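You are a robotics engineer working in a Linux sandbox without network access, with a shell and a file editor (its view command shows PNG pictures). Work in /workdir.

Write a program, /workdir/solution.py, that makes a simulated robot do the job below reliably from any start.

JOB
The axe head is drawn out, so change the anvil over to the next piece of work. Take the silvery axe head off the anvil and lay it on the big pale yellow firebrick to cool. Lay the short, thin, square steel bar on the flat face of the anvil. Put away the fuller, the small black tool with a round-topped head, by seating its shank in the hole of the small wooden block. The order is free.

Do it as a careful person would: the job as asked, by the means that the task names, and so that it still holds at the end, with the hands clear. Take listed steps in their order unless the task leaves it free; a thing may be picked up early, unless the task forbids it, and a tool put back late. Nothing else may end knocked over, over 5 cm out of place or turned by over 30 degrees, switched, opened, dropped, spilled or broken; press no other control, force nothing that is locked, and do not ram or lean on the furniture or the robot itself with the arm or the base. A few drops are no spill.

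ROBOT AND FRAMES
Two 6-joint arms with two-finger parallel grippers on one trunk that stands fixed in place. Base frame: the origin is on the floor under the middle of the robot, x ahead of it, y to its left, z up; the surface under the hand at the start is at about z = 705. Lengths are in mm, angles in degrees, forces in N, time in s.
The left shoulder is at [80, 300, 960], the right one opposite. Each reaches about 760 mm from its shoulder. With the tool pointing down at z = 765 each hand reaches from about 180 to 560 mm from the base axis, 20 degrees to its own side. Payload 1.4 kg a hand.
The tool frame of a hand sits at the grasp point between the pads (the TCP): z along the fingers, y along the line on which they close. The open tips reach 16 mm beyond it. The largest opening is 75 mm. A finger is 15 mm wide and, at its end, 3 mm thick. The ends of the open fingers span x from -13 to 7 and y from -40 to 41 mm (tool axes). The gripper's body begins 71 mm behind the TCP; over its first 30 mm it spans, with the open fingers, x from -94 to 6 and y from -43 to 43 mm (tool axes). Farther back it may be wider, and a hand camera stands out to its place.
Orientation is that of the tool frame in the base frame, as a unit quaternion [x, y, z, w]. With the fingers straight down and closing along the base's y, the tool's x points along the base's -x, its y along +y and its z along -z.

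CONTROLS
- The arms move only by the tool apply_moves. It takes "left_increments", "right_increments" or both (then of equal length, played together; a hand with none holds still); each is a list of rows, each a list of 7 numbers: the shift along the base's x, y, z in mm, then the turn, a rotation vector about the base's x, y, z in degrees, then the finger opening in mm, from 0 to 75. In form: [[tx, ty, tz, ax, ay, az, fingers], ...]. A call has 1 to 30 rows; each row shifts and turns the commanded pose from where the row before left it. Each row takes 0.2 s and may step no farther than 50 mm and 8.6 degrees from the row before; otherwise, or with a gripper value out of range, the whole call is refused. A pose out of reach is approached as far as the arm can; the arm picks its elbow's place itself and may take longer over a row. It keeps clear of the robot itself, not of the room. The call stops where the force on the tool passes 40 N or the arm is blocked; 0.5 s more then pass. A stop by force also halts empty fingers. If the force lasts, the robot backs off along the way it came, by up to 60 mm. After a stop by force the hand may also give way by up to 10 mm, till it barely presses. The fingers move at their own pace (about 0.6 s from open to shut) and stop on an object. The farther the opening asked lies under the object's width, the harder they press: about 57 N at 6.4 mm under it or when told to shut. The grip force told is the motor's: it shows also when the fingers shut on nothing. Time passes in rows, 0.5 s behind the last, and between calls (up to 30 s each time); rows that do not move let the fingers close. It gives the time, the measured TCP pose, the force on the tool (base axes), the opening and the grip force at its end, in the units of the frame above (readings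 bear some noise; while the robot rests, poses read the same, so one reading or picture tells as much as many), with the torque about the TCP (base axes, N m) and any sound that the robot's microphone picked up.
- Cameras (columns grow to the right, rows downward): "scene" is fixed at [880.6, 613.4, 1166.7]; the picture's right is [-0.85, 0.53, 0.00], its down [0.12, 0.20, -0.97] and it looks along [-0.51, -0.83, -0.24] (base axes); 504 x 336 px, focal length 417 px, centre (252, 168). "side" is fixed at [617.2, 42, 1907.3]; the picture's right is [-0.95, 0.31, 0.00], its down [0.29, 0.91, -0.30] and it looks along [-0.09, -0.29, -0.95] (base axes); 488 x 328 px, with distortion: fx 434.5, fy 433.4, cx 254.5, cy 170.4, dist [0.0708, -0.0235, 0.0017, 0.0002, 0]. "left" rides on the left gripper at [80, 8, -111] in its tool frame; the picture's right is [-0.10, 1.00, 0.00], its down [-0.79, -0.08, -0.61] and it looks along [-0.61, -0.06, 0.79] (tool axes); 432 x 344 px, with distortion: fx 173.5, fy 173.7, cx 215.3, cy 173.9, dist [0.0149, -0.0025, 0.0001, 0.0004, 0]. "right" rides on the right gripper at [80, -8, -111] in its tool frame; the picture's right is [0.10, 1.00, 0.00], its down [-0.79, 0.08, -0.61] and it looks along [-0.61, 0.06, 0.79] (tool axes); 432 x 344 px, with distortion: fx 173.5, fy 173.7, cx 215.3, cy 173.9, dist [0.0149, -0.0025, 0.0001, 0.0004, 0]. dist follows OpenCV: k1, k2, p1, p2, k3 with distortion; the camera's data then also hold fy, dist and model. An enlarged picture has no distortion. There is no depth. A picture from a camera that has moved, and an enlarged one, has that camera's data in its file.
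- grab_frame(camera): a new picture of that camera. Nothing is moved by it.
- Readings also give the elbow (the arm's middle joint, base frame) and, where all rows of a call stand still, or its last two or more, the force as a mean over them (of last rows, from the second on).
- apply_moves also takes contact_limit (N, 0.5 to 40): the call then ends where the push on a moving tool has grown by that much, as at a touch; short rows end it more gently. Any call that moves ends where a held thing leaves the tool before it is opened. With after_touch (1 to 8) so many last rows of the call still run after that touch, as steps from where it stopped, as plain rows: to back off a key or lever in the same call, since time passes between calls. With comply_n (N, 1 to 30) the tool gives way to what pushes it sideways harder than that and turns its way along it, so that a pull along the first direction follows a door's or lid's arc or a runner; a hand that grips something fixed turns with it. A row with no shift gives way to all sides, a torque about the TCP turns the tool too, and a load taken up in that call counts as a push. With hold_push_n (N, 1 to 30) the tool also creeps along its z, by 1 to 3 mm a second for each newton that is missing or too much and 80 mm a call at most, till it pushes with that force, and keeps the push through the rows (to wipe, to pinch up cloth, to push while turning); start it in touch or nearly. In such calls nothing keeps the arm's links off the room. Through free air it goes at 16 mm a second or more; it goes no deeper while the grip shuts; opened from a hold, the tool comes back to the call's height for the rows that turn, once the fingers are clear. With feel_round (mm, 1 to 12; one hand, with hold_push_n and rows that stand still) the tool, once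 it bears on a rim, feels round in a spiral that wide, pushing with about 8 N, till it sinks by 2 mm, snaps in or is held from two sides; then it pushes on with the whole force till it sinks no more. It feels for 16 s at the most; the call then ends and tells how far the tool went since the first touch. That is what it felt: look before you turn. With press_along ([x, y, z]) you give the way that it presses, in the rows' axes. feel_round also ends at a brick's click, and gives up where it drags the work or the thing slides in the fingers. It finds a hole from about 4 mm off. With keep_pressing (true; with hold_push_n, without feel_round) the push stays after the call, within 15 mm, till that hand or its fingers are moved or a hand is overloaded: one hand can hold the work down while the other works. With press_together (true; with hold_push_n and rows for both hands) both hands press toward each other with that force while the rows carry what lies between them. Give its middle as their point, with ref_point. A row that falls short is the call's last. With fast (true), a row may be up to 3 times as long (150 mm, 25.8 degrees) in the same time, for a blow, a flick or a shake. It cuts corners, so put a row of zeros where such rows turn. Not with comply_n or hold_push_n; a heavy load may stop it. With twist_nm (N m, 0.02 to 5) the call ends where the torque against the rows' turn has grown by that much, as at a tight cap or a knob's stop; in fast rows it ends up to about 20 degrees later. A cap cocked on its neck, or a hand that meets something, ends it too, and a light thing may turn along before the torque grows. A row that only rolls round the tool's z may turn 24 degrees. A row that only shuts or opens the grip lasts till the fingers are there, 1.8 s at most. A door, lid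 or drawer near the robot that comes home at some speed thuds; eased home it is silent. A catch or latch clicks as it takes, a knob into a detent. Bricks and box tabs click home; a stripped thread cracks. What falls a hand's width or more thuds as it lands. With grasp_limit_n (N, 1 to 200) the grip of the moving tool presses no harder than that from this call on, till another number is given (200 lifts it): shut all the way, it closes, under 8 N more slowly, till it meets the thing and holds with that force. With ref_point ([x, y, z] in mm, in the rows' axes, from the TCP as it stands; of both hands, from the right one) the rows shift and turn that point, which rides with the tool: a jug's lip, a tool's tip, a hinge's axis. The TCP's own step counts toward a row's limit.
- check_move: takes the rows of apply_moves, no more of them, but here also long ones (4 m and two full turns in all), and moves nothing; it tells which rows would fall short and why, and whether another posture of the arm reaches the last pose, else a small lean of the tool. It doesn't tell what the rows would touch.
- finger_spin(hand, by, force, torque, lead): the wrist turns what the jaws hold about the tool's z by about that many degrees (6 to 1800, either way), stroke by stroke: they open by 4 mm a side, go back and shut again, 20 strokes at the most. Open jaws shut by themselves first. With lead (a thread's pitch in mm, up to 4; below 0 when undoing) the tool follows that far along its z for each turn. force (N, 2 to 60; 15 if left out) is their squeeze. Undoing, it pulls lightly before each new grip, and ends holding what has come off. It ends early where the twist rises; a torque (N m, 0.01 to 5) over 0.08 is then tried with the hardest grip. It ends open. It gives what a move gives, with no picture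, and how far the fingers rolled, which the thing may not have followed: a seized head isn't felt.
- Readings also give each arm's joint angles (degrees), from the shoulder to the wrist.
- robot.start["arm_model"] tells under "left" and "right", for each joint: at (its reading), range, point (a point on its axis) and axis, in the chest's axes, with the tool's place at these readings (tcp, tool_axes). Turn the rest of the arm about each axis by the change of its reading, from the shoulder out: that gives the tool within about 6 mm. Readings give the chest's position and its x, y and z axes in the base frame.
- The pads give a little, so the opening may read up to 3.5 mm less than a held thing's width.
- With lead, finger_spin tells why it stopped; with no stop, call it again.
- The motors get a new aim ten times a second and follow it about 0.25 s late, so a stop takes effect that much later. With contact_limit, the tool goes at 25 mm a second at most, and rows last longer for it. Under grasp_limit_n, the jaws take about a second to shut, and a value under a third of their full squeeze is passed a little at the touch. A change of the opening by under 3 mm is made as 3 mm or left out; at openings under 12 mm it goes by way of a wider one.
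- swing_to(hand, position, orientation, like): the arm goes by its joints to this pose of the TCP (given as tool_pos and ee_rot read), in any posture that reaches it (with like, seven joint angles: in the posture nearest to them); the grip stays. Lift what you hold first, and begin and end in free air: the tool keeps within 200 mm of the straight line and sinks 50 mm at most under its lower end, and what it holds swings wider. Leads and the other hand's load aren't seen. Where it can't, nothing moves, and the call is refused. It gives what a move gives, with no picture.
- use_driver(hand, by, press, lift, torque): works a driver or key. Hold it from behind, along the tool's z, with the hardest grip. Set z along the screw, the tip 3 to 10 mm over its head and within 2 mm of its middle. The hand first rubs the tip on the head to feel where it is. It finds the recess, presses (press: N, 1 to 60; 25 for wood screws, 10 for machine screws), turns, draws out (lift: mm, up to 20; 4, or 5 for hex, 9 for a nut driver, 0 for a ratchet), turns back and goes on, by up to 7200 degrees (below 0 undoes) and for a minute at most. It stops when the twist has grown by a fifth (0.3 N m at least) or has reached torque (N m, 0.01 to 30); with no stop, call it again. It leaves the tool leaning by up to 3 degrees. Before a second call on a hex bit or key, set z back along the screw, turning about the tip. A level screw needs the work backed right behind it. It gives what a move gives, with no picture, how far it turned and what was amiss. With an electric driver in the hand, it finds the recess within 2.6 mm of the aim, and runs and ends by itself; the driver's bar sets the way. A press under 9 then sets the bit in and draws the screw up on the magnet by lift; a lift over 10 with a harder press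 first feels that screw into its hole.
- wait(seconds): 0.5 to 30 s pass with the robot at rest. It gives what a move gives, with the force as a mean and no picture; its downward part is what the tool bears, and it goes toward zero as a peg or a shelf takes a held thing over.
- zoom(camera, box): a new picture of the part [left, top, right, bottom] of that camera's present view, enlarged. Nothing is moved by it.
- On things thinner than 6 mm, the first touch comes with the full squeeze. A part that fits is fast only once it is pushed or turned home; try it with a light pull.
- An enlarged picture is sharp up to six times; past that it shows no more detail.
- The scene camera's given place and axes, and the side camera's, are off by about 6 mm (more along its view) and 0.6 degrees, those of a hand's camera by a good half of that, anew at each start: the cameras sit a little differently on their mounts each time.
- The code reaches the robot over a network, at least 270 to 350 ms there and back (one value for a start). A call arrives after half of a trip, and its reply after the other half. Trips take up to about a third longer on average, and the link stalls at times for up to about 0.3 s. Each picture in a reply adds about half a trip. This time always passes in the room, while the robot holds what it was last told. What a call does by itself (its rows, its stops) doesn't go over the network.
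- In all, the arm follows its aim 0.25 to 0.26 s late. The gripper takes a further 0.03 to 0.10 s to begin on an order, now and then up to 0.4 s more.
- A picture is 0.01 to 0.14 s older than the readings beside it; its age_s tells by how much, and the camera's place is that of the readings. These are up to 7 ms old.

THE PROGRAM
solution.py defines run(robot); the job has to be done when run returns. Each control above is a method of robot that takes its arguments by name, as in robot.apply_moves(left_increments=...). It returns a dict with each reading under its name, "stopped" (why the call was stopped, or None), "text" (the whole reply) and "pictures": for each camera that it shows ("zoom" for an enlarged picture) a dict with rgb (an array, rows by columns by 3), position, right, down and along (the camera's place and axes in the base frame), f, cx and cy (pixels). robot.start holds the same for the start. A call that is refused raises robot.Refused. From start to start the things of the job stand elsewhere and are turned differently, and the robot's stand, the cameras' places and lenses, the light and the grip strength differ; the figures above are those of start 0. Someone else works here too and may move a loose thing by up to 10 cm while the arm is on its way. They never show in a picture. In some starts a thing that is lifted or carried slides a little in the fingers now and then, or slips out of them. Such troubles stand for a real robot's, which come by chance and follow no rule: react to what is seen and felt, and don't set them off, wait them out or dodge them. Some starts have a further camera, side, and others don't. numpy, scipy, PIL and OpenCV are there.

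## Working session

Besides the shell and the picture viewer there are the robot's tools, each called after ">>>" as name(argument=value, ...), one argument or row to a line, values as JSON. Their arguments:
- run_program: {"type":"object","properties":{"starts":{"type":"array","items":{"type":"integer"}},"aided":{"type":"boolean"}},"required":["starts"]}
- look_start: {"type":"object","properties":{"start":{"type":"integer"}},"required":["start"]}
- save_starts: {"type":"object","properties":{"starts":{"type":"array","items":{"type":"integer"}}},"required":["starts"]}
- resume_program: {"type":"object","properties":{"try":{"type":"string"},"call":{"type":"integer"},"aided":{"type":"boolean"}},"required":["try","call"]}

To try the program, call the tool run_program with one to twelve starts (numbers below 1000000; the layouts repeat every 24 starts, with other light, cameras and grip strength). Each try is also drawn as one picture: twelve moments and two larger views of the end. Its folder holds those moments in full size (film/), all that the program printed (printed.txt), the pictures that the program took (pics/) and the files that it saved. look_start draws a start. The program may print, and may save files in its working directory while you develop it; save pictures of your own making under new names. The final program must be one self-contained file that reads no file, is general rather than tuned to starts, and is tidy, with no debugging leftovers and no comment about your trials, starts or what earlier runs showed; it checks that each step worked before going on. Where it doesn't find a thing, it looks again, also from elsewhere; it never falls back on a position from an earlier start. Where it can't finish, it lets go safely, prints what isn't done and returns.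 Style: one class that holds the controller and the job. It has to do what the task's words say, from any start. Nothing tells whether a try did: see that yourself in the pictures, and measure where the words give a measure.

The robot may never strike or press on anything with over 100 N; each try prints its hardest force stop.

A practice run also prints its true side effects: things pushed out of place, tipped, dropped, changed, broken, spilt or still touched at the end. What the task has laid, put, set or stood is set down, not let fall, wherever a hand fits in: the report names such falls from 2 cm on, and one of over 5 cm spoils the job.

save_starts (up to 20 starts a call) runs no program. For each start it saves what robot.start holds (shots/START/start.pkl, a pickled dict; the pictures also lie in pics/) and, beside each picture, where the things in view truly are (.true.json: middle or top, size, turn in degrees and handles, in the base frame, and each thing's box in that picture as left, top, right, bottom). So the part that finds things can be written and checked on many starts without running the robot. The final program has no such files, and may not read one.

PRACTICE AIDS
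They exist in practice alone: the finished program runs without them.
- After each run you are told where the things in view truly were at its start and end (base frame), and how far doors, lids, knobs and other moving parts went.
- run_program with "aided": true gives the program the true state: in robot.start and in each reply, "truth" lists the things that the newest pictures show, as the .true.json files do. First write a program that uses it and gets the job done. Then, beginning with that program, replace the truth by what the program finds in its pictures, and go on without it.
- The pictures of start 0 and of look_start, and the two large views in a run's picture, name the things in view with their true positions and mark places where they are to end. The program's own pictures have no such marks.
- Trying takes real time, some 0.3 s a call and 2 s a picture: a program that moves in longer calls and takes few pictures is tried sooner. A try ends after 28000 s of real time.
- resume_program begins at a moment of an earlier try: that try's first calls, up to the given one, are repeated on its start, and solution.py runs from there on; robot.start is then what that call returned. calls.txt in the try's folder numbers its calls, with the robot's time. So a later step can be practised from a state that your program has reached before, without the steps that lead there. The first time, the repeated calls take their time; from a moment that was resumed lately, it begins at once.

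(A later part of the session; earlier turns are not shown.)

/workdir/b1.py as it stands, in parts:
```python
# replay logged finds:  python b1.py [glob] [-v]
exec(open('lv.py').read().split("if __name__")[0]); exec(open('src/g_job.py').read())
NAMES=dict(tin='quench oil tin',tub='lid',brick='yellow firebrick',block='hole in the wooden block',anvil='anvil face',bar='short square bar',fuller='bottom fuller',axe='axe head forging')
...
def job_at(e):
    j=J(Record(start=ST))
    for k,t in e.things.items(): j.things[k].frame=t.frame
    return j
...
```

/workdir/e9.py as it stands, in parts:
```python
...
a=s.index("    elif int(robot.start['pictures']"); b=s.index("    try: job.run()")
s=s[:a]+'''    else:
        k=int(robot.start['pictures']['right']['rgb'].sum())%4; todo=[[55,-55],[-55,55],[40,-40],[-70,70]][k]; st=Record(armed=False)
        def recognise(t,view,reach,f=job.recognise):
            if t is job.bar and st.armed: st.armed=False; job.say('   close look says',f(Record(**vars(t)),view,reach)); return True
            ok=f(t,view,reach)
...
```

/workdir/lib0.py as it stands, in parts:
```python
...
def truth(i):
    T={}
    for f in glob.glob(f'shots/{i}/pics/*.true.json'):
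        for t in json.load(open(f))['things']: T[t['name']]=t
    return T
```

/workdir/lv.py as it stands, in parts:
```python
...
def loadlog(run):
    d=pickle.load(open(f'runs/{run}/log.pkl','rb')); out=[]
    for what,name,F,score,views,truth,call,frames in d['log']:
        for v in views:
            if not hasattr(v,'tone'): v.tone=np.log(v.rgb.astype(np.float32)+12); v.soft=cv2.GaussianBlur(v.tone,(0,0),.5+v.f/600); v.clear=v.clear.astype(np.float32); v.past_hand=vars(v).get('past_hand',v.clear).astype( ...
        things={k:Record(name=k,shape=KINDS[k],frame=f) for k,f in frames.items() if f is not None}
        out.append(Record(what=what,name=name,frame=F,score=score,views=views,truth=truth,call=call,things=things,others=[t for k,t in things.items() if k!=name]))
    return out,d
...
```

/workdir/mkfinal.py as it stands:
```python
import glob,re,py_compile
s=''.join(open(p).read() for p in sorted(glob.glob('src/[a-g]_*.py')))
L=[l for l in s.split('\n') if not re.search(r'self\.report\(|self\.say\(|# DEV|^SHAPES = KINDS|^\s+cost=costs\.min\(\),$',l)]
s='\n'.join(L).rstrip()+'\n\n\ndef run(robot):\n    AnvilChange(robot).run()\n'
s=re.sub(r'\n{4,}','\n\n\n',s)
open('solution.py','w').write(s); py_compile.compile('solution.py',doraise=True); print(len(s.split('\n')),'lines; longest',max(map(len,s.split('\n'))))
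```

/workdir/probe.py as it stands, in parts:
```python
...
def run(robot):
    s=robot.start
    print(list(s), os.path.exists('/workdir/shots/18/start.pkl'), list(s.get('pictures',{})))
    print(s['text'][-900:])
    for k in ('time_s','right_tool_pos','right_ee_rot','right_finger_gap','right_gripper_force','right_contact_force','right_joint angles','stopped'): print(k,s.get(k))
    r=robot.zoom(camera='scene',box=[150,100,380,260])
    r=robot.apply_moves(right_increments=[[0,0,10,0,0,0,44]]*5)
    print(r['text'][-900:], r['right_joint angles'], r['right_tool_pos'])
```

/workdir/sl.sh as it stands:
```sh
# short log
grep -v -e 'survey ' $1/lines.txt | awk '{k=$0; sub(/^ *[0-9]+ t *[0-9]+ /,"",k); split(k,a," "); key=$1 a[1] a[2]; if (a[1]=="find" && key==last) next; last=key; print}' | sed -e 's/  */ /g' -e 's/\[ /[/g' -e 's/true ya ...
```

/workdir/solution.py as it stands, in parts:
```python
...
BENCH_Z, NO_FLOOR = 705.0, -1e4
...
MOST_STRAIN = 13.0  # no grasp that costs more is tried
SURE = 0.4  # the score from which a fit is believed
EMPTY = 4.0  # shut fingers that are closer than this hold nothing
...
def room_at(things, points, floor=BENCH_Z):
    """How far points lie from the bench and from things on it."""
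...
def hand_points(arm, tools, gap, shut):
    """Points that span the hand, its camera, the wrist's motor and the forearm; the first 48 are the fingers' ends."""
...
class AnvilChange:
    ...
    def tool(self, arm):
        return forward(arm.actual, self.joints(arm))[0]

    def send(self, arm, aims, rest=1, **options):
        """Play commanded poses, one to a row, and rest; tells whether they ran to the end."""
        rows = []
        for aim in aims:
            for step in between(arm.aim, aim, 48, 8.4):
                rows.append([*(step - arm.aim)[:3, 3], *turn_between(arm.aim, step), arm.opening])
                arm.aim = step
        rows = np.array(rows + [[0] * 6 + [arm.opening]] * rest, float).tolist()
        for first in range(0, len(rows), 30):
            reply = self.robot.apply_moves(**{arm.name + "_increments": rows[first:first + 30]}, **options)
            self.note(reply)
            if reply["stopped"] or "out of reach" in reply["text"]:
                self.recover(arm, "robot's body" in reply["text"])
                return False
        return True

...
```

```bash
cd /workdir; for d in runs/040_start*; do echo "== $d"; grep -e FORCED -e '   balance' -e 'close look' -e PUT -e STOP -e 'laid  *bar' -e trusted $d/lines.txt | tail -n +3 | cut -c1-150 | sed 's/  */ /g' | awk '{ if ($1=="balance") printf " bal %.2f %.2f %.2f %s %s %s;", $2,$3,$4,$5,$6,$7; else if ($1=="STOP") printf " STOP%s;", $2; else if ($3=="laid"||$4=="laid") printf " laid;"; else printf "%s;", $0 }'; echo; done
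```

```text
== runs/040_start64
 trusted False; bal 1.00 1.00 0.00 [1. 1. 0.]; PUT bar; laid; trusted False;FORCED true bar nearer by -70; STOP91; STOP94; trusted True; close look says True; PUT bar; laid; trusted True; PUT bar; laid;
== runs/040_start65
 trusted False; bal 1.00 0.99 0.00 [1. 1. 0.]; PUT bar; laid; trusted False; STOP97; trusted True; STOP107; trusted True;FORCED true bar nearer by 70; close look says True; PUT bar; laid; trusted False; bal 0.99 0.99 0.00 [0.8 1. 0.; PUT bar; laid;
== runs/040_start66
 trusted False; bal 0.99 0.90 0.00 [1. 1. 0.]; PUT bar; laid; trusted False;FORCED true bar nearer by -40; STOP94; close look says True; bal 1.00 0.13 0.00 [1. 1. 0.]; laid; STOP115; trusted True; PUT bar; laid;
== runs/040_start68
 trusted False; bal 0.99 0.94 0.00 [1. 1. 0.]; PUT bar; laid; STOP85; STOP88; trusted False;FORCED true bar nearer by 55; close look says False; bal 0.07 1.00 0.00 [0.9 1. 0.; PUT bar; laid; trusted False; trusted False; STOP178; trusted True; PUT bar; laid;
== runs/040_start69
 trusted False; bal 1.00 0.93 0.00 [1. 1. 0.]; PUT bar; laid; trusted False; STOP92; trusted True; STOP102; trusted True;FORCED true bar nearer by -40; close look says False; trusted False; bal 0.67 0.95 0.09 [1. 1. 1.]; PUT bar; laid;
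== runs/040_start70
 trusted False; bal 0.99 1.00 0.00 [1. 1. 0.]; PUT bar; STOP74; trusted False; STOP95; trusted True; PUT bar; laid; trusted False;FORCED true bar nearer by 70; STOP139; close look says True; bal 0.82 1.00 1.00 [1. 1. 1.]; laid; trusted True; PUT bar; laid;
== runs/040_start71
 trusted False; bal 0.99 0.98 0.00 [1. 1. 0.]; PUT bar; STOP73; trusted False; bal 1.00 0.98 0.00 [1. 1. 0.]; PUT bar; laid; trusted False;FORCED true bar nearer by 55; close look says True; STOP127; trusted True; PUT bar; laid;
== runs/040_start72
 trusted False; bal 1.00 1.00 0.00 [1. 1. 0.]; PUT bar; laid; trusted False;FORCED true bar nearer by 70; close look says True; bal 0.07 1.00 0.00 [1. 1. 0.]; laid; trusted True; STOP151; trusted True; PUT bar; laid; trusted True; PUT bar; laid;
== runs/040_start73
 trusted False; bal 1.00 0.96 0.00 [0.1 1. 0.; PUT bar; laid; trusted False; trusted False;FORCED true bar nearer by 40; close look says True; bal 0.08 1.00 0.00 [0. 1. 0.]; PUT bar; laid; trusted False; bal 0.98 0.94 0.01 [0.1 1. 0.1]; PUT bar; laid;
== runs/040_start78
 trusted False; bal 0.99 0.98 0.00 [1. 1. 0.]; PUT bar; laid; trusted False;FORCED true bar nearer by 55; close look says True; bal 0.18 0.99 1.00 [1. 1. 1.]; laid; trusted False; bal 0.97 0.99 0.09 [1. 1. 1.]; PUT bar; laid;
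== runs/040_start79
 trusted False; trusted False; trusted False; trusted False; bal 1.00 0.96 0.00 [1. 1. 0.]; PUT bar; STOP128; trusted False;FORCED true bar nearer by 40; close look says True; bal 0.96 0.99 0.00 [1. 1. 0.]; PUT bar; laid; trusted False; STOP180; trusted False; trusted True; STOP294; trusted False; trusted False; STOP328; trusted False; trusted False; bal 0.99 1.00 0.00 [1. 1. 0.]; PUT bar; laid; trusted False; bal 0.97 0.99 0.00 [1. 1. 0.]; PUT bar; laid;
== runs/040_start84
 trusted False; trusted False; trusted False; bal 0.93 1.00 0.00 [1. 1. 0.]; PUT bar; laid; trusted False;FORCED true bar nearer by 70; close look says True; STOP141; trusted True; PUT bar; laid;
```

```bash
cd /workdir; sh sl.sh runs/040_start79 190 | grep -v -e 'miss False' -e ' goal ' -e lag -e arrive
```

```text
 18 t 71 find axe [717.8 -404.1 920.7] y 12 t 0 s 0.81 err [5.8 1.9 -5.3] T -169 t 0
 18 t 71 plan right axe [731.4 -400.7 936.7] y -161 t 115 s 6.55 ch [-0. -0. -0.] [-0. 0. -0.]
 trusted False
 21 t 90 rec axe [719.2 -399.9 922.1] y 12 t 0 s 0.80 err [7.2 6.1 -3.9] T -169 t 0
 25 t 103 rec axe [718.2 -399.9 926.1] y 12 t 0 s 0.30 err [6.2 6.1 0.1] T -169 t 0
 25 t 103 grasp axe [718.5 -399.3 920.9] y 12 t 0 s 0.00 gaps [75.0, 75.0]
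 PUT axe
 31 t 114 held axe [713.6 -399.5 933.8] y 12 t 3 s 0.00 err [7.6 3.5 -4.2] T -169 t 2 ch [0.7 0.1 0.4] [0. 0.3 -0.1]
 34 t 129 rec brick [493. -208.8 731.6] y 46 t 0 s 0.81 err [-2. 3.2 -5.4] T -135 t 0
 35 t 129 held axe [472.7 -231.7 863.5] y 44 t 2 s 0.00 err [3.7 7.3 -2.5] T -137 t 8 ch [-0.7 -0.1 -0.1] [0. -0.2 0. ]
 42 t 163 laid axe [486.6 -220.7 790.3] y 47 t 7 s 0.00 gaps [30.2, 75.0]
 50 t 185 find brick [492.3 -211.1 732.4] y 45 t 0 s 1.32 err [-2.7 0.9 -4.6] T -135 t 0
 54 t 192 find axe [479.1 -226.6 778.6] y 48 t 7 s 0.55 err [-4.9 -0.6 -2.4] T -133 t 4
 58 t 212 find bar [579.8 -523.7 707. ] y 135 t 0 s 0.81 err [-0.2 -0.7 -4. ] T -45 t 0
 58 t 212 plan right bar [579.8 -523.7 722. ] y 135 t 145 s 9.29 ch [-0. 0. -0.] [0. 0. 0.]
 trusted False
 62 t 230 rec bar [579.8 -523.2 708.6] y 135 t 0 s 0.50 err [-0.2 -0.2 -2.4] T -45 t 0
 66 t 243 rec bar [577.1 -526.2 708.6] y 135 t 0 s 0.09 err [26.1 54.8 -2.4] T -48 t 0
 73 t 261 find bar [550.1 -581.2 706.9] y 133 t 0 s 0.82 err [-0.9 -0.2 -4.1] T -48 t 0
 73 t 261 plan right bar [552. -579.5 727.1] y 140 t 148 s 19.00 ch [-0. -0. 5.4] [13. 0. 0.]
 trusted False
 76 t 279 rec bar [545. -579.4 695.7] y 132 t 0 s 0.59 err [-6. 1.6 -15.3] T -48 t 0
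 79 t 290 rec bar [547.3 -579.2 699.6] y 132 t 0 s 0.44 err [-3.7 1.8 -11.4] T -48 t 0
 81 t 298 grasp bar [549.6 -581.3 706.9] y 132 t 1 s 0.00 gaps [23.9, 75.0]
 draw [20. 20. 0.] 10.856145720087738
 91 t 328 find bar [563.8 -563.9 707.4] y 132 t 0 s 0.87 err [-0.2 0.1 -3.6] T -49 t 0
 91 t 328 plan right bar [539.1 -532.4 727.1] y 138 t 152 s 19.33 ch [40. -0. 5.4] [13. 0. 0.]
 trusted False
 94 t 349 rec bar [564.1 -565.5 708.7] y 131 t 0 s 0.64 err [0.1 -1.5 -2.3] T -49 t 0
 97 t 360 rec bar [564.7 -565.3 708.7] y 132 t 0 s 0.37 err [0.7 -1.3 -2.3] T -49 t 0
 99 t 367 grasp bar [567.3 -568.5 706.8] y 131 t 1 s 0.00 gaps [24.1, 75.0]
 draw [0. 20. 0.] 7.741055399996448
109 t 394 find bar [562.8 -553.1 706.8] y 130 t 0 s 0.81 err [1.8 -2.1 -4.2] T -50 t 0
109 t 394 plan right bar [562.8 -553.1 722. ] y 130 t 145 s 10.83 ch [-0. -0. -0.] [0. -0. -0.]
 trusted False
112 t 410 rec bar [563. -553.4 706.1] y 130 t 0 s 0.55 err [2. -2.4 -4.9] T -50 t 0
116 t 424 rec bar [562.7 -553.8 706.4] y 130 t 0 s 0.56 err [1.7 -2.8 -4.6] T -50 t 0
118 t 431 grasp bar [568.2 -556.9 708.3] y 130 t 1 s 0.00 gaps [24.1, 75.0]
 balance 0.9991896 0.9634248 0.0 [1. 1. 0.]
122 t 439 balance bar [559.3 -552.4 728.9] y 129 t 1 s 0.00 err [1.3 -3.4 -5.1] T -50 t 1
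 PUT bar
123 t 439 held bar [559.4 -552. 729.9] y 129 t 0 s 0.00 err [1.4 -3. -4.1] T -51 t 1 ch [-0.5 0.4 -0.8] [0. 0.7 0.3]
127 t 460 held bar [353.5 36.5 806.5] y -150 t 1 s 0.00 err [-1.5 1.5 -1.5] T 30 t 1 ch [0.7 0.1 -0.4] [-0.2 -0.3 0.3]
 miss True [-0.7 -0.1 -1. -0.1 0.2 0.2]
 STOP 128 'stopped in row 6 (right hand): the held thing left the tool; the commanded pose is now the'
138 t 489 find bar [352.5 38.8 706.3] y 30 t 0 s 0.61 err [-3.5 1.8 -4.7] T 30 t 0
138 t 489 plan right bar [352.5 38.8 722. ] y -150 t 135 s 4.80 ch [-0. 0. 0.] [0. 0. -0.]
 trusted False
141 t 510 rec bar [352.9 38.4 707.6] y 30 t 0 s 0.52 err [-3.1 1.4 -3.4] T 30 t 0
FORCED true bar nearer by 40
146 t 527 rec bar [387.6 57.6 703.7] y 30 t 0 s 0.43 err [31.6 20.6 -7.3] T 30 t 0
 close look says True
148 t 534 grasp bar [390.1 62.5 707.8] y 30 t 1 s 0.00 gaps [24.1, 75.0]
 balance 0.9585155 0.99188477 0.0 [1. 1. 0.]
152 t 543 balance bar [389.8 63.6 740.6] y 30 t 2 s 0.00 err [32.8 20.6 -2.4] T 30 t 1
 PUT bar
153 t 543 held bar [381.5 59.7 739.8] y 29 t 1 s 0.00 err [24.5 16.7 -3.2] T 30 t 1 ch [6.8 1. -6. ] [1.2 0.8 -0.2]
156 t 558 held bar [680.2 -397.3 1025.5] y 1 t 13 s 0.00 err [31.2 1.7 4.5] T 1 t 17 ch [0.2 -0.1 -0.4] [-0.1 -0.2 -0.1]
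162 t 585 laid bar [681. -402.4 931.1] y -9 t 11 s 0.00 gaps [11.1, 75.0]
169 t 601 find bar [652.3 -398.9 921.5] y 172 t 0 s 0.96 err [2.3 1.1 -4.5] T -9 t 0
169 t 601 plan right bar [652.3 -398.9 932.8] y 172 t 125 s 4.13 ch [0. -0. -0.] [-0. 0. 0.]
 trusted False
172 t 615 rec bar [652.9 -400. 921.2] y 171 t 0 s 0.73 err [2.9 0. -4.8] T -9 t 0
175 t 626 rec bar [652.3 -399.4 923.4] y 171 t 0 s 0.54 err [2.3 0.6 -2.6] T -9 t 0
177 t 633 grasp bar [655.4 -399.7 919.4] y 172 t 1 s 0.00 gaps [24.1, 75.0]
 miss True [0.2 0.4 0.8 -0.1 -0.2 -0.1]
 STOP 180 'stopped in row 14 (right hand): the held thing left the tool; the commanded pose is now th'
190 t 663 find bar [643.2 -528.1 920.5] y 103 t 0 s 0.28 err [149.2 -21.1 209.5] T -125 t 0
194 t 681 find bar [600.6 -425.1 925.8] y 102 t 0 s 0.28 err [106.6 81.9 214.8] T -125 t 0
212 t 732 find bar [490.7 -506.4 709.7] y 56 t 0 s 0.65 err [-3.3 0.6 -1.3] T -125 t 0
212 t 732 plan right bar [467. -537.6 727.1] y -145 t 166 s 21.68 ch [-40. -0. 5.4] [-12.8 2.5 -21.9]
 trusted False
215 t 751 rec bar [494.1 -506.6 711.8] y 58 t 0 s 0.40 err [0.1 0.4 0.8] T -125 t 0
218 t 762 rec bar [493.6 -505.2 711.5] y 58 t 0 s 0.51 err [-0.4 1.8 0.5] T -125 t 0
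220 t 770 grasp bar [502.8 -511.9 717.7] y 58 t 2 s 0.00 gaps [23.7, 75.0]
228 t 789 find bar [491.2 -502.3 710.6] y 57 t 0 s 0.39 err [0.2 -2.3 -0.4] T -127 t 0
246 t 852 find bar [623.2 -492.2 923.3] y 100 t 0 s 0.28 err [132.2 7.8 212.3] T -127 t 0
250 t 863 find bar [615.2 -479. 923.1] y 104 t 0 s 0.27 err [124.2 21. 212.1] T -127 t 0
282 t 962 find bar [604. -194.9 921.9] y 55 t 0 s 0.26 err [113. 305.1 210.9] T -127 t 0
282 t 962 plan right bar [523. -451.1 722. ] y -148 t 165 s 22.45 ch [68. 0. 0.] [0. -0. -22.]
 trusted True
285 t 981 rec bar [485.5 -501.7 717.9] y 54 t 0 s 0.36 err [-5.5 -1.7 6.9] T -127 t 0
288 t 992 rec bar [483. -510.5 707.7] y 53 t 0 s 0.38 err [-8. -10.5 -3.3] T -127 t 0
290 t 999 grasp bar [486.6 -507.6 707.9] y 54 t 1 s 0.00 gaps [23.5, 75.0]
 draw [40. 100. 0.] 2.9582527413254294
 miss True [1.7 7.1 -2.5 1.1 -0.1 -2.4]
 STOP 294 'stopped in row 8 (right hand): the arm was blocked (forearm on something outside); the com'
305 t1046 find bar [533.6 -452.4 720.6] y -153 t 9 s 0.26 err [20.6 26.6 9.6] T -142 t 0
305 t1046 plan right bar [530.9 -460.6 724.8] y -145 t 165 s 12.67 ch [0. 0. 0.] [0. -0. 0.]
 trusted False
308 t1071 rec bar [530.1 -464.8 705.7] y 38 t 0 s 0.67 err [17.1 14.2 -5.3] T -142 t 0
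317 t1098 find bar [513. -478.4 707.1] y 39 t 0 s 0.72 err [-0. 0.6 -3.9] T -142 t 0
317 t1098 plan right bar [543.5 -451. 727.1] y -157 t 152 s 21.03 ch [40. 0. 5.4] [-12.8 2.5 -21.9]
 trusted False
320 t1114 rec bar [511.3 -477.8 707.4] y 37 t 0 s 0.68 err [-1.7 1.2 -3.6] T -142 t 0
323 t1126 rec bar [512.8 -481.4 708.8] y 37 t 0 s 0.16 err [-0.2 -2.4 -2.2] T -142 t 0
325 t1133 grasp bar [516.4 -479.8 704.8] y 37 t 1 s 0.00 gaps [24.6, 75.0]
 draw [0. 80. 0.] 4.080007879792639
 miss True [-1.3 -0.8 -1. -0.3 0.1 -0.1]
 STOP 328 'stopped in row 27 (right hand): the held thing left the tool; the commanded pose is now th'
338 t1170 find bar [512.6 -494.1 708.6] y 37 t 0 s 0.53 err [1.6 -1.1 -2.4] T -146 t 180
342 t1190 find bar [511.8 -492.6 705.9] y 34 t 0 s 0.83 err [0.8 0.4 -5.1] T -146 t 180
342 t1190 plan right bar [568.2 -454.6 722. ] y -146 t 150 s 20.96 ch [68. -0. 0.] [-0. 0. -0.]
 trusted False
345 t1208 rec bar [511.1 -492.1 708. ] y 34 t 0 s 0.69 err [0.1 0.9 -3. ] T -146 t 180
348 t1220 rec bar [509.4 -492.3 704.2] y 34 t 0 s 0.45 err [-1.6 0.7 -6.8] T -146 t 180
350 t1227 grasp bar [515.7 -497.9 706.3] y 33 t 1 s 0.00 gaps [24.4, 75.0]
 draw [0. 0. 0.] 14.516807445329375
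360 t1252 find bar [513.1 -503. 706.6] y 33 t 0 s 0.90 err [0.1 -0. -4.4] T -148 t 180
360 t1252 plan right bar [513.1 -503. 722. ] y -147 t 170 s 11.42 ch [0. 0. -0.] [0. 0. -0.]
 trusted False
363 t1271 rec bar [512.1 -503.4 707.7] y 32 t 0 s 0.71 err [-0.9 -0.4 -3.3] T -148 t 180
366 t1282 rec bar [511.3 -503.4 707.3] y 32 t 0 s 0.54 err [-1.7 -0.4 -3.7] T -148 t 180
368 t1289 grasp bar [513.8 -506.3 708.7] y 32 t 1 s 0.00 gaps [24.1, 75.0]
 balance 0.9886477 0.99949694 0.0 [1. 1. 0.]
372 t1296 balance bar [507.7 -504.3 734.3] y 32 t 1 s 0.00 err [-1.3 -1.3 -2.7] T -148 t 179
 PUT bar
373 t1296 held bar [507.5 -504.2 733.7] y 32 t 1 s 0.00 err [-1.5 -1.2 -3.3] T -148 t 179 ch [0.4 0.1 0.6] [-0.3 -0.8 0.6]
 side step [15. 0. 0.]
379 t1328 held bar [352.6 36.6 809.2] y 30 t 0 s 0.00 err [-3.4 -0.4 0.2] T -150 t 180 ch [0.1 0.2 0.3] [-0.3 0.5 -0.1]
384 t1349 laid bar [353.2 37.3 710.4] y 30 t 0 s 0.00 gaps [11.3, 75.0]
391 t1363 find bar [356.7 40. 704.3] y 30 t 0 s 0.65 err [-1.3 2. -6.7] T -150 t 179
391 t1363 plan right bar [356.7 39.9 722.6] y -150 t 135 s 4.80 ch [0. 0. -0.] [0. -0. -0.]
 trusted False
394 t1384 rec bar [356.5 39.3 708.4] y 30 t 0 s 0.61 err [-1.5 1.3 -2.6] T -150 t 179
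398 t1399 rec bar [357.1 39.4 709. ] y 30 t 0 s 0.84 err [-0.9 1.4 -2. ] T -150 t 179
400 t1407 grasp bar [358.1 41.4 706.8] y 30 t 1 s 0.00 gaps [24.6, 75.0]
 balance 0.9661277 0.9907497 0.0 [1. 1. 0.]
404 t1415 balance bar [356.8 42.1 740.6] y 31 t 1 s 0.00 err [-1.2 2.1 -0.4] T -150 t 180
 PUT bar
405 t1415 held bar [356.6 41.9 740.2] y 30 t 0 s 0.00 err [-1.4 1.9 -0.8] T -150 t 180 ch [0.4 -0. 0.2] [0.2 0.8 0.3]
409 t1432 held bar [677.7 -397.9 1020.8] y 1 t 9 s 0.00 err [3.7 0.1 -3.2] T -179 t 171 ch [0.3 0.1 0. ] [0. -0. 0.2]
414 t1455 laid bar [681.3 -400. 926.9] y 1 t 8 s 0.00 gaps [11.1, 75.0]
421 t1470 find bar [685.7 -401.9 918.1] y 3 t 0 s 0.96 err [6.7 1.1 -7.9] T -177 t 180
425 t1482 find brick [492.8 -210.4 732.1] y 45 t 0 s 1.29 err [-2.2 1.6 -4.9] T -135 t 0
429 t1489 find axe [481.5 -226. 773.7] y 47 t 3 s 0.52 err [-2.5 -0. -7.3] T -133 t 4
433 t1509 find bar [685.3 -401.6 918. ] y 3 t 0 s 1.00 err [6.3 1.4 -8. ] T -177 t 180
errors [array([-2. , -0.9, -0.3, 0.3, -0. , 8.2]), array([2.5, 1.4, -1.4, 1.1, 0.2, 1.2])]
```

```bash
cd /workdir; cat > s6.py <<'EOF'
src=open('b1.py').read(); exec(src[:src.rindex("if __name__")])
log,d=loadlog('040_start79'); last=None
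for e in log:
    T=e.truth.get('borax tub'); c=tuple(T['centre']) if T else None; b=e.things.get('tub')
    if c!=last: print(e.call,e.what,e.name,c,'believed',None if b is None else b.frame[:3,3]); last=c
for e in log:
    if 205<e.call<300 and e.what.startswith('plan'):
        j=job_at(e); arm=[a for a in j.arms if a.name=='right'][0]; tool=e.frame
        print(e.call,'tool',tool[:3,3],'x',tool[:3,0],'z',tool[:3,2], {k:t.frame[:3,3] for k,t in e.things.items()})
        if 'tub' in e.things:
            for g in (44,): 
                P=hand_points(arm,tool[None],g,12)
                print('  room to tub',[room_at([e.things['tub']],p,NO_FLOOR).min() for p in (P if isinstance(P,(tuple,list)) else [P])])
for i in list(range(212,230))+list(range(282,300)):
    n,k,r=d['calls'][i]
    if n=='apply_moves': print(i+1,np.array(r['right_tool_pos']),np.array(r['right_contact_force']),r['right_finger_gap'],(r.get('stopped') or '')[:80])
EOF
python s6.py; sed -n '/^def hand_points/,/^class /p' solution.py; sed -n '/^def hand_solids/,/^# ---/p' solution.py
```

```text
14 survey brick (385.0, -541.0, 744.0) believed None
305 find bar (317.0, -512.0, 744.0) believed [ 384.66 -541.65  772.73]
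212 tool [ 467.04 -537.6   727.12] x [-0.81 -0.58 -0.08] z [ 0.2  -0.14 -0.97] {'brick': array([ 492.22, -211.17,  705.2 ]), 'block': array([ 457.81, -459.47,  702.66]), 'anvil': array([ 677.72, -400.62,  916.73]), 'tub': array([ 384.66, -541.65,  772.73]), 'tin': array([ 475.37, -666.02,  704.37]), 'axe': array([ 479.21, -209.08,  773.69]), 'bar': array([ 490.71, -506.43,  711.  ]), 'fuller': array([533.07,  15.87, 701.54])}
  room to tub [np.float64(10.667928832681273)]
282 tool [ 522.95 -451.11  722.  ] x [-0.82 -0.51 -0.26] z [ 0.22  0.14 -0.97] {'brick': array([ 492.22, -211.17,  705.2 ]), 'block': array([ 457.81, -459.47,  702.66]), 'anvil': array([ 677.72, -400.62,  916.73]), 'tub': array([ 384.66, -541.65,  772.73]), 'tin': array([ 475.37, -666.02,  704.37]), 'axe': array([ 479.21, -209.08,  773.69]), 'bar': array([ 482.61, -505.85,  711.  ]), 'fuller': array([533.07,  15.87, 701.54])}
  room to tub [np.float64(12.039275911466998)]
213 [ 458.8 -527.1  823.5] [0.6 0.5 0.8] 43.9 
214 [ 455.4 -527.3  815.3] [-1.3  0.5 -0.5] 43.9 
216 [ 468.3 -533.7  756.8] [-3.4  0.8  1.7] 43.9 
217 [ 480.9 -540.6  735.7] [0.1 0.3 3.7] 43.9 
219 [ 479.9 -540.1  735.1] [-0.4  0.2  2. ] 23.9 
220 [ 479.7 -540.6  734.7] [-2.3  1.1  5.5] 23.7 
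221 [ 479.  -539.3  731.5] [-1.   1.2  3.4] 0.0 
222 [ 479.1 -539.1  732. ] [-2.2  0.6  0.5] 0.0 
223 [ 486.7 -545.6  738.1] [ 1.7 -0.7  2. ] 43.5 
224 [ 473.2 -537.   818.7] [ 3.1 -2.5 -2.7] 43.7 
225 [ 377.2 -510.3  973.1] [ 4.6 -1.5  1.3] 43.7 
227 [ 425.8 -406.8  972.2] [ 0.9 -0.5 -1.2] 43.7 
229 [ 368.6 -486.8 1059.3] [ 0.5  1.3 -1.6] 43.7 
283 [ 513.4 -455.1  819. ] [-0.6  0.   2. ] 43.7 
284 [ 510.9 -456.   811.3] [0.1 0.3 0.2] 43.7 
286 [ 520.7 -455.2  753.3] [-1.2 -0.2  1.7] 43.7 
287 [ 525.2 -450.   720.7] [ 4.1 -1.5  0.7] 43.7 
289 [ 523.9 -449.6  720.7] [-3.3  0.1  0.5] 23.5 
290 [ 526.7 -451.1  720.5] [ 1.3 -0.9  1.9] 23.5 
291 [ 538.1 -460.9  721.6] [ 0.5 -1.1 -0.4] 11.5 
292 [ 539.2 -462.6  722.3] [ 0.3 -0.2 -2.2] 11.3 
293 [ 563.8 -434.2  727.8] [-18.7  -8.    0.7] 11.8 
294 [ 558.6 -436.8  730.3] [-4.8 -1.   0.5] 11.5 stopped in row 8 (right hand): the arm was blocked (forearm on something outside
296 [ 558.5 -437.1  730.2] [-4.5 -1.5  0.4] 11.5 
297 [ 556.5 -435.1  730.7] [-6.9 -0.1  1.3] 44.5 
298 [ 541.2 -429.1  806.3] [ 1.2 -0.6 -2.2] 44.5 
299 [ 541.1 -423.5  878.7] [ 0.5 -0.3 -1.2] 44.5 
300 [ 542.1 -422.2  889.2] [-0.3  0.1 -0.6] 44.5 
def hand_points(arm, tools, gap, shut):
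    """Points that span the hand, its camera, the wrist's motor and the forearm; the first 48 are the fingers' ends."""
    parts = hand_solids(shut)[:2] + hand_solids(gap)
    points = np.concatenate([s.corners for s in parts] + [s.ends.mean(1) for s in parts[-2:]]
                            + [corners((70, 92), (-20, 20), (-122, -100)), corners((25, 45), [0], [-111])])
    points = points @ np.swapaxes(tools[:, :3, :3], -1, -2) + tools[:, None, :3, 3]
    _, joints, axes = forward(arm.actual, backward(arm.actual, tools))
    outward = axes[:, 4] * np.sign(arm.axes[4] @ (arm.points[4] - arm.wrist))
    motor = [joints[:, 4] + along * outward + 33 * (np.cos(turn) * axes[:, 3] + np.sin(turn) * np.cross(outward, axes[:, 3]))
             for along, turn in product((10, 40), np.radians(range(0, 360, 45)))]
    forearm = [joints[:, 3] + share * (joints[:, 2] - joints[:, 3]) + side * axes[:, 3] - 35 * Z
               for share, side in product((-0.12, 0.12, 0.4), (-42, 0, 42))]
    return np.concatenate([points, np.stack(motor + forearm, 1)], axis=1)


def joint_margins(arm, tools):
    q = backward(arm.actual, tools)
    return np.minimum(q - arm.limits[:, 0], arm.limits[:, 1] - q), q


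def joints_for(arm, tools):
    """Joint angles for tool poses; where one is out of reach, the tool leans as little as it must."""
    sideways = unit(np.cross(tools[:, :3, 3] - arm.base, Z))
    leans = np.array(sorted(np.arange(-45, 61, 1.5), key=abs))[:, None, None] * sideways
    margins, q = joint_margins(arm, nudged(tools, np.concatenate([0 * leans, leans], -1)))
    return q[np.minimum(margins.min(-1), 1.5).argmax(0), np.arange(len(tools))]


def awkwardness(arm, tools, shape, things, heights):
    """What it costs to grasp or let go at tool poses; infinite where joints or things forbid it."""
    costs = np.full(tools.shape[:-2], np.inf)
    able = (tools[..., 2, 2] < -0.25) & (np.linalg.norm(tools[..., :3, 3] - arm.base, axis=-1) < 780)
    able &= placed(tools, arm.mount[:3, 3] - STAND_OFF * Z)[..., 0] > TRUNK_X
    for chunk in np.array_split(np.flatnonzero(able), able.sum() // 2000 + 1) if able.any() else ():
        some = tools.reshape(-1, 4, 4)[chunk]
        margins, q = joint_margins(arm, some)
        for other in (backed_off(some), pose(LIFT * Z) @ some):
            margins = np.minimum(margins, joint_margins(arm, other)[0])
        keep = (margins > MARGINS).all(1) & (q[:, 3] > WRIST_RAISED)
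        some, q = some[keep], q[keep]
        points = hand_points(arm, some, shape.opening, shape.widths.min())
        room = room_at(things, points)
        tip_room, room = room[:, :48].min(1), room[:, 48:].min(1)
        back = (backed_off(some) - some)[:, None, :3, 3]
        for shift in (back / 2, back, back + 60 * Z, back + 120 * Z, 70 * Z):
            room = np.minimum(room, room_at(things, points[:, 48:] + shift).min(1))
        cost = np.exp(-margins[keep] / [6, 6, 5, 6, 12, 8]) @ [4, 4, 3, 4, 4, 4]
        cost += ((q[:, 4] - 90) / 70) ** 2 + (q[:, 5] / 130) ** 2 + 5 * np.exp(-np.maximum(room, 0) / 7)
        cost += np.clip(10 - clearance(heights, points[:, 48:]), 0, 40).max(1) / 8 + np.maximum(-2 - tip_room, 0) / 2
        possible = (tip_room > (-12 if arm.thing else -2)) & (room > 3) & (cost < MOST_STRAIN)
        costs.flat[chunk[keep]] = np.where(possible, cost, np.inf)
    return costs


# ---------------------------------------------------------------- the controller and the job

class AnvilChange:
def hand_solids(gap):
    """The gripper in its tool frame: finger tips, finger roots, slides, body and wrist."""
    sections = [(16, -9, 3.5), (-6, -17, 8), (-34, -40, 17), (-58, -90, 33), (-74, -94, 33)]
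    parts = [solid([p for z, x, thick in pair for p in corners((x, 7), (side * gap / 2, side * (gap / 2 + thick)), [z])])
             for pair in zip(sections, sections[1:]) for side in (-1, 1)]
    return parts + [solid(corners((-94, 8), (-46, 46), (-101, -66))), solid(corners((-80, -8), (-36, 36), (-200, -101)))]


# ---------------------------------------------------------------- pictures
```

```bash
cd /workdir && python mkfinal.py && grep -nE "report\(|say\(|DEV|truth|imwrite|open\(" solution.py; wc -l solution.py; python -m py_compile solution.py && diff final_v3.py solution.py
```

```text
1502 lines; longest 131
1501 solution.py
1322a1323,1331
>     def balanced(self, arm):
>         """Whether the bar is held about its middle: seen on both sides of the fingers, but not past its nearer end."""
>         frame = self.carried(arm)
>         view = self.look(arm, frame[:3, 3], 300)
>         probes = np.sign(placed(inverse(frame), view.pose[:3, 3])) * [(-50, 0, 5), (50, 0, -5), (100, 0, -5)]
>         pixels = project(view, placed(frame, probes))
>         far, near, past = sample(likeness(view, self.bar.shape.colour), pixels)
>         return not (np.array([far < 0.25, near < 0.25, past > 0.8]) & (sample(view.past_hand, pixels) > 0.9)).any()
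> 
1460c1469,1470
<                 self.put(step)
---
>                 if thing is not self.bar or trusted or self.balanced(step.arm):
>                     self.put(step)
```

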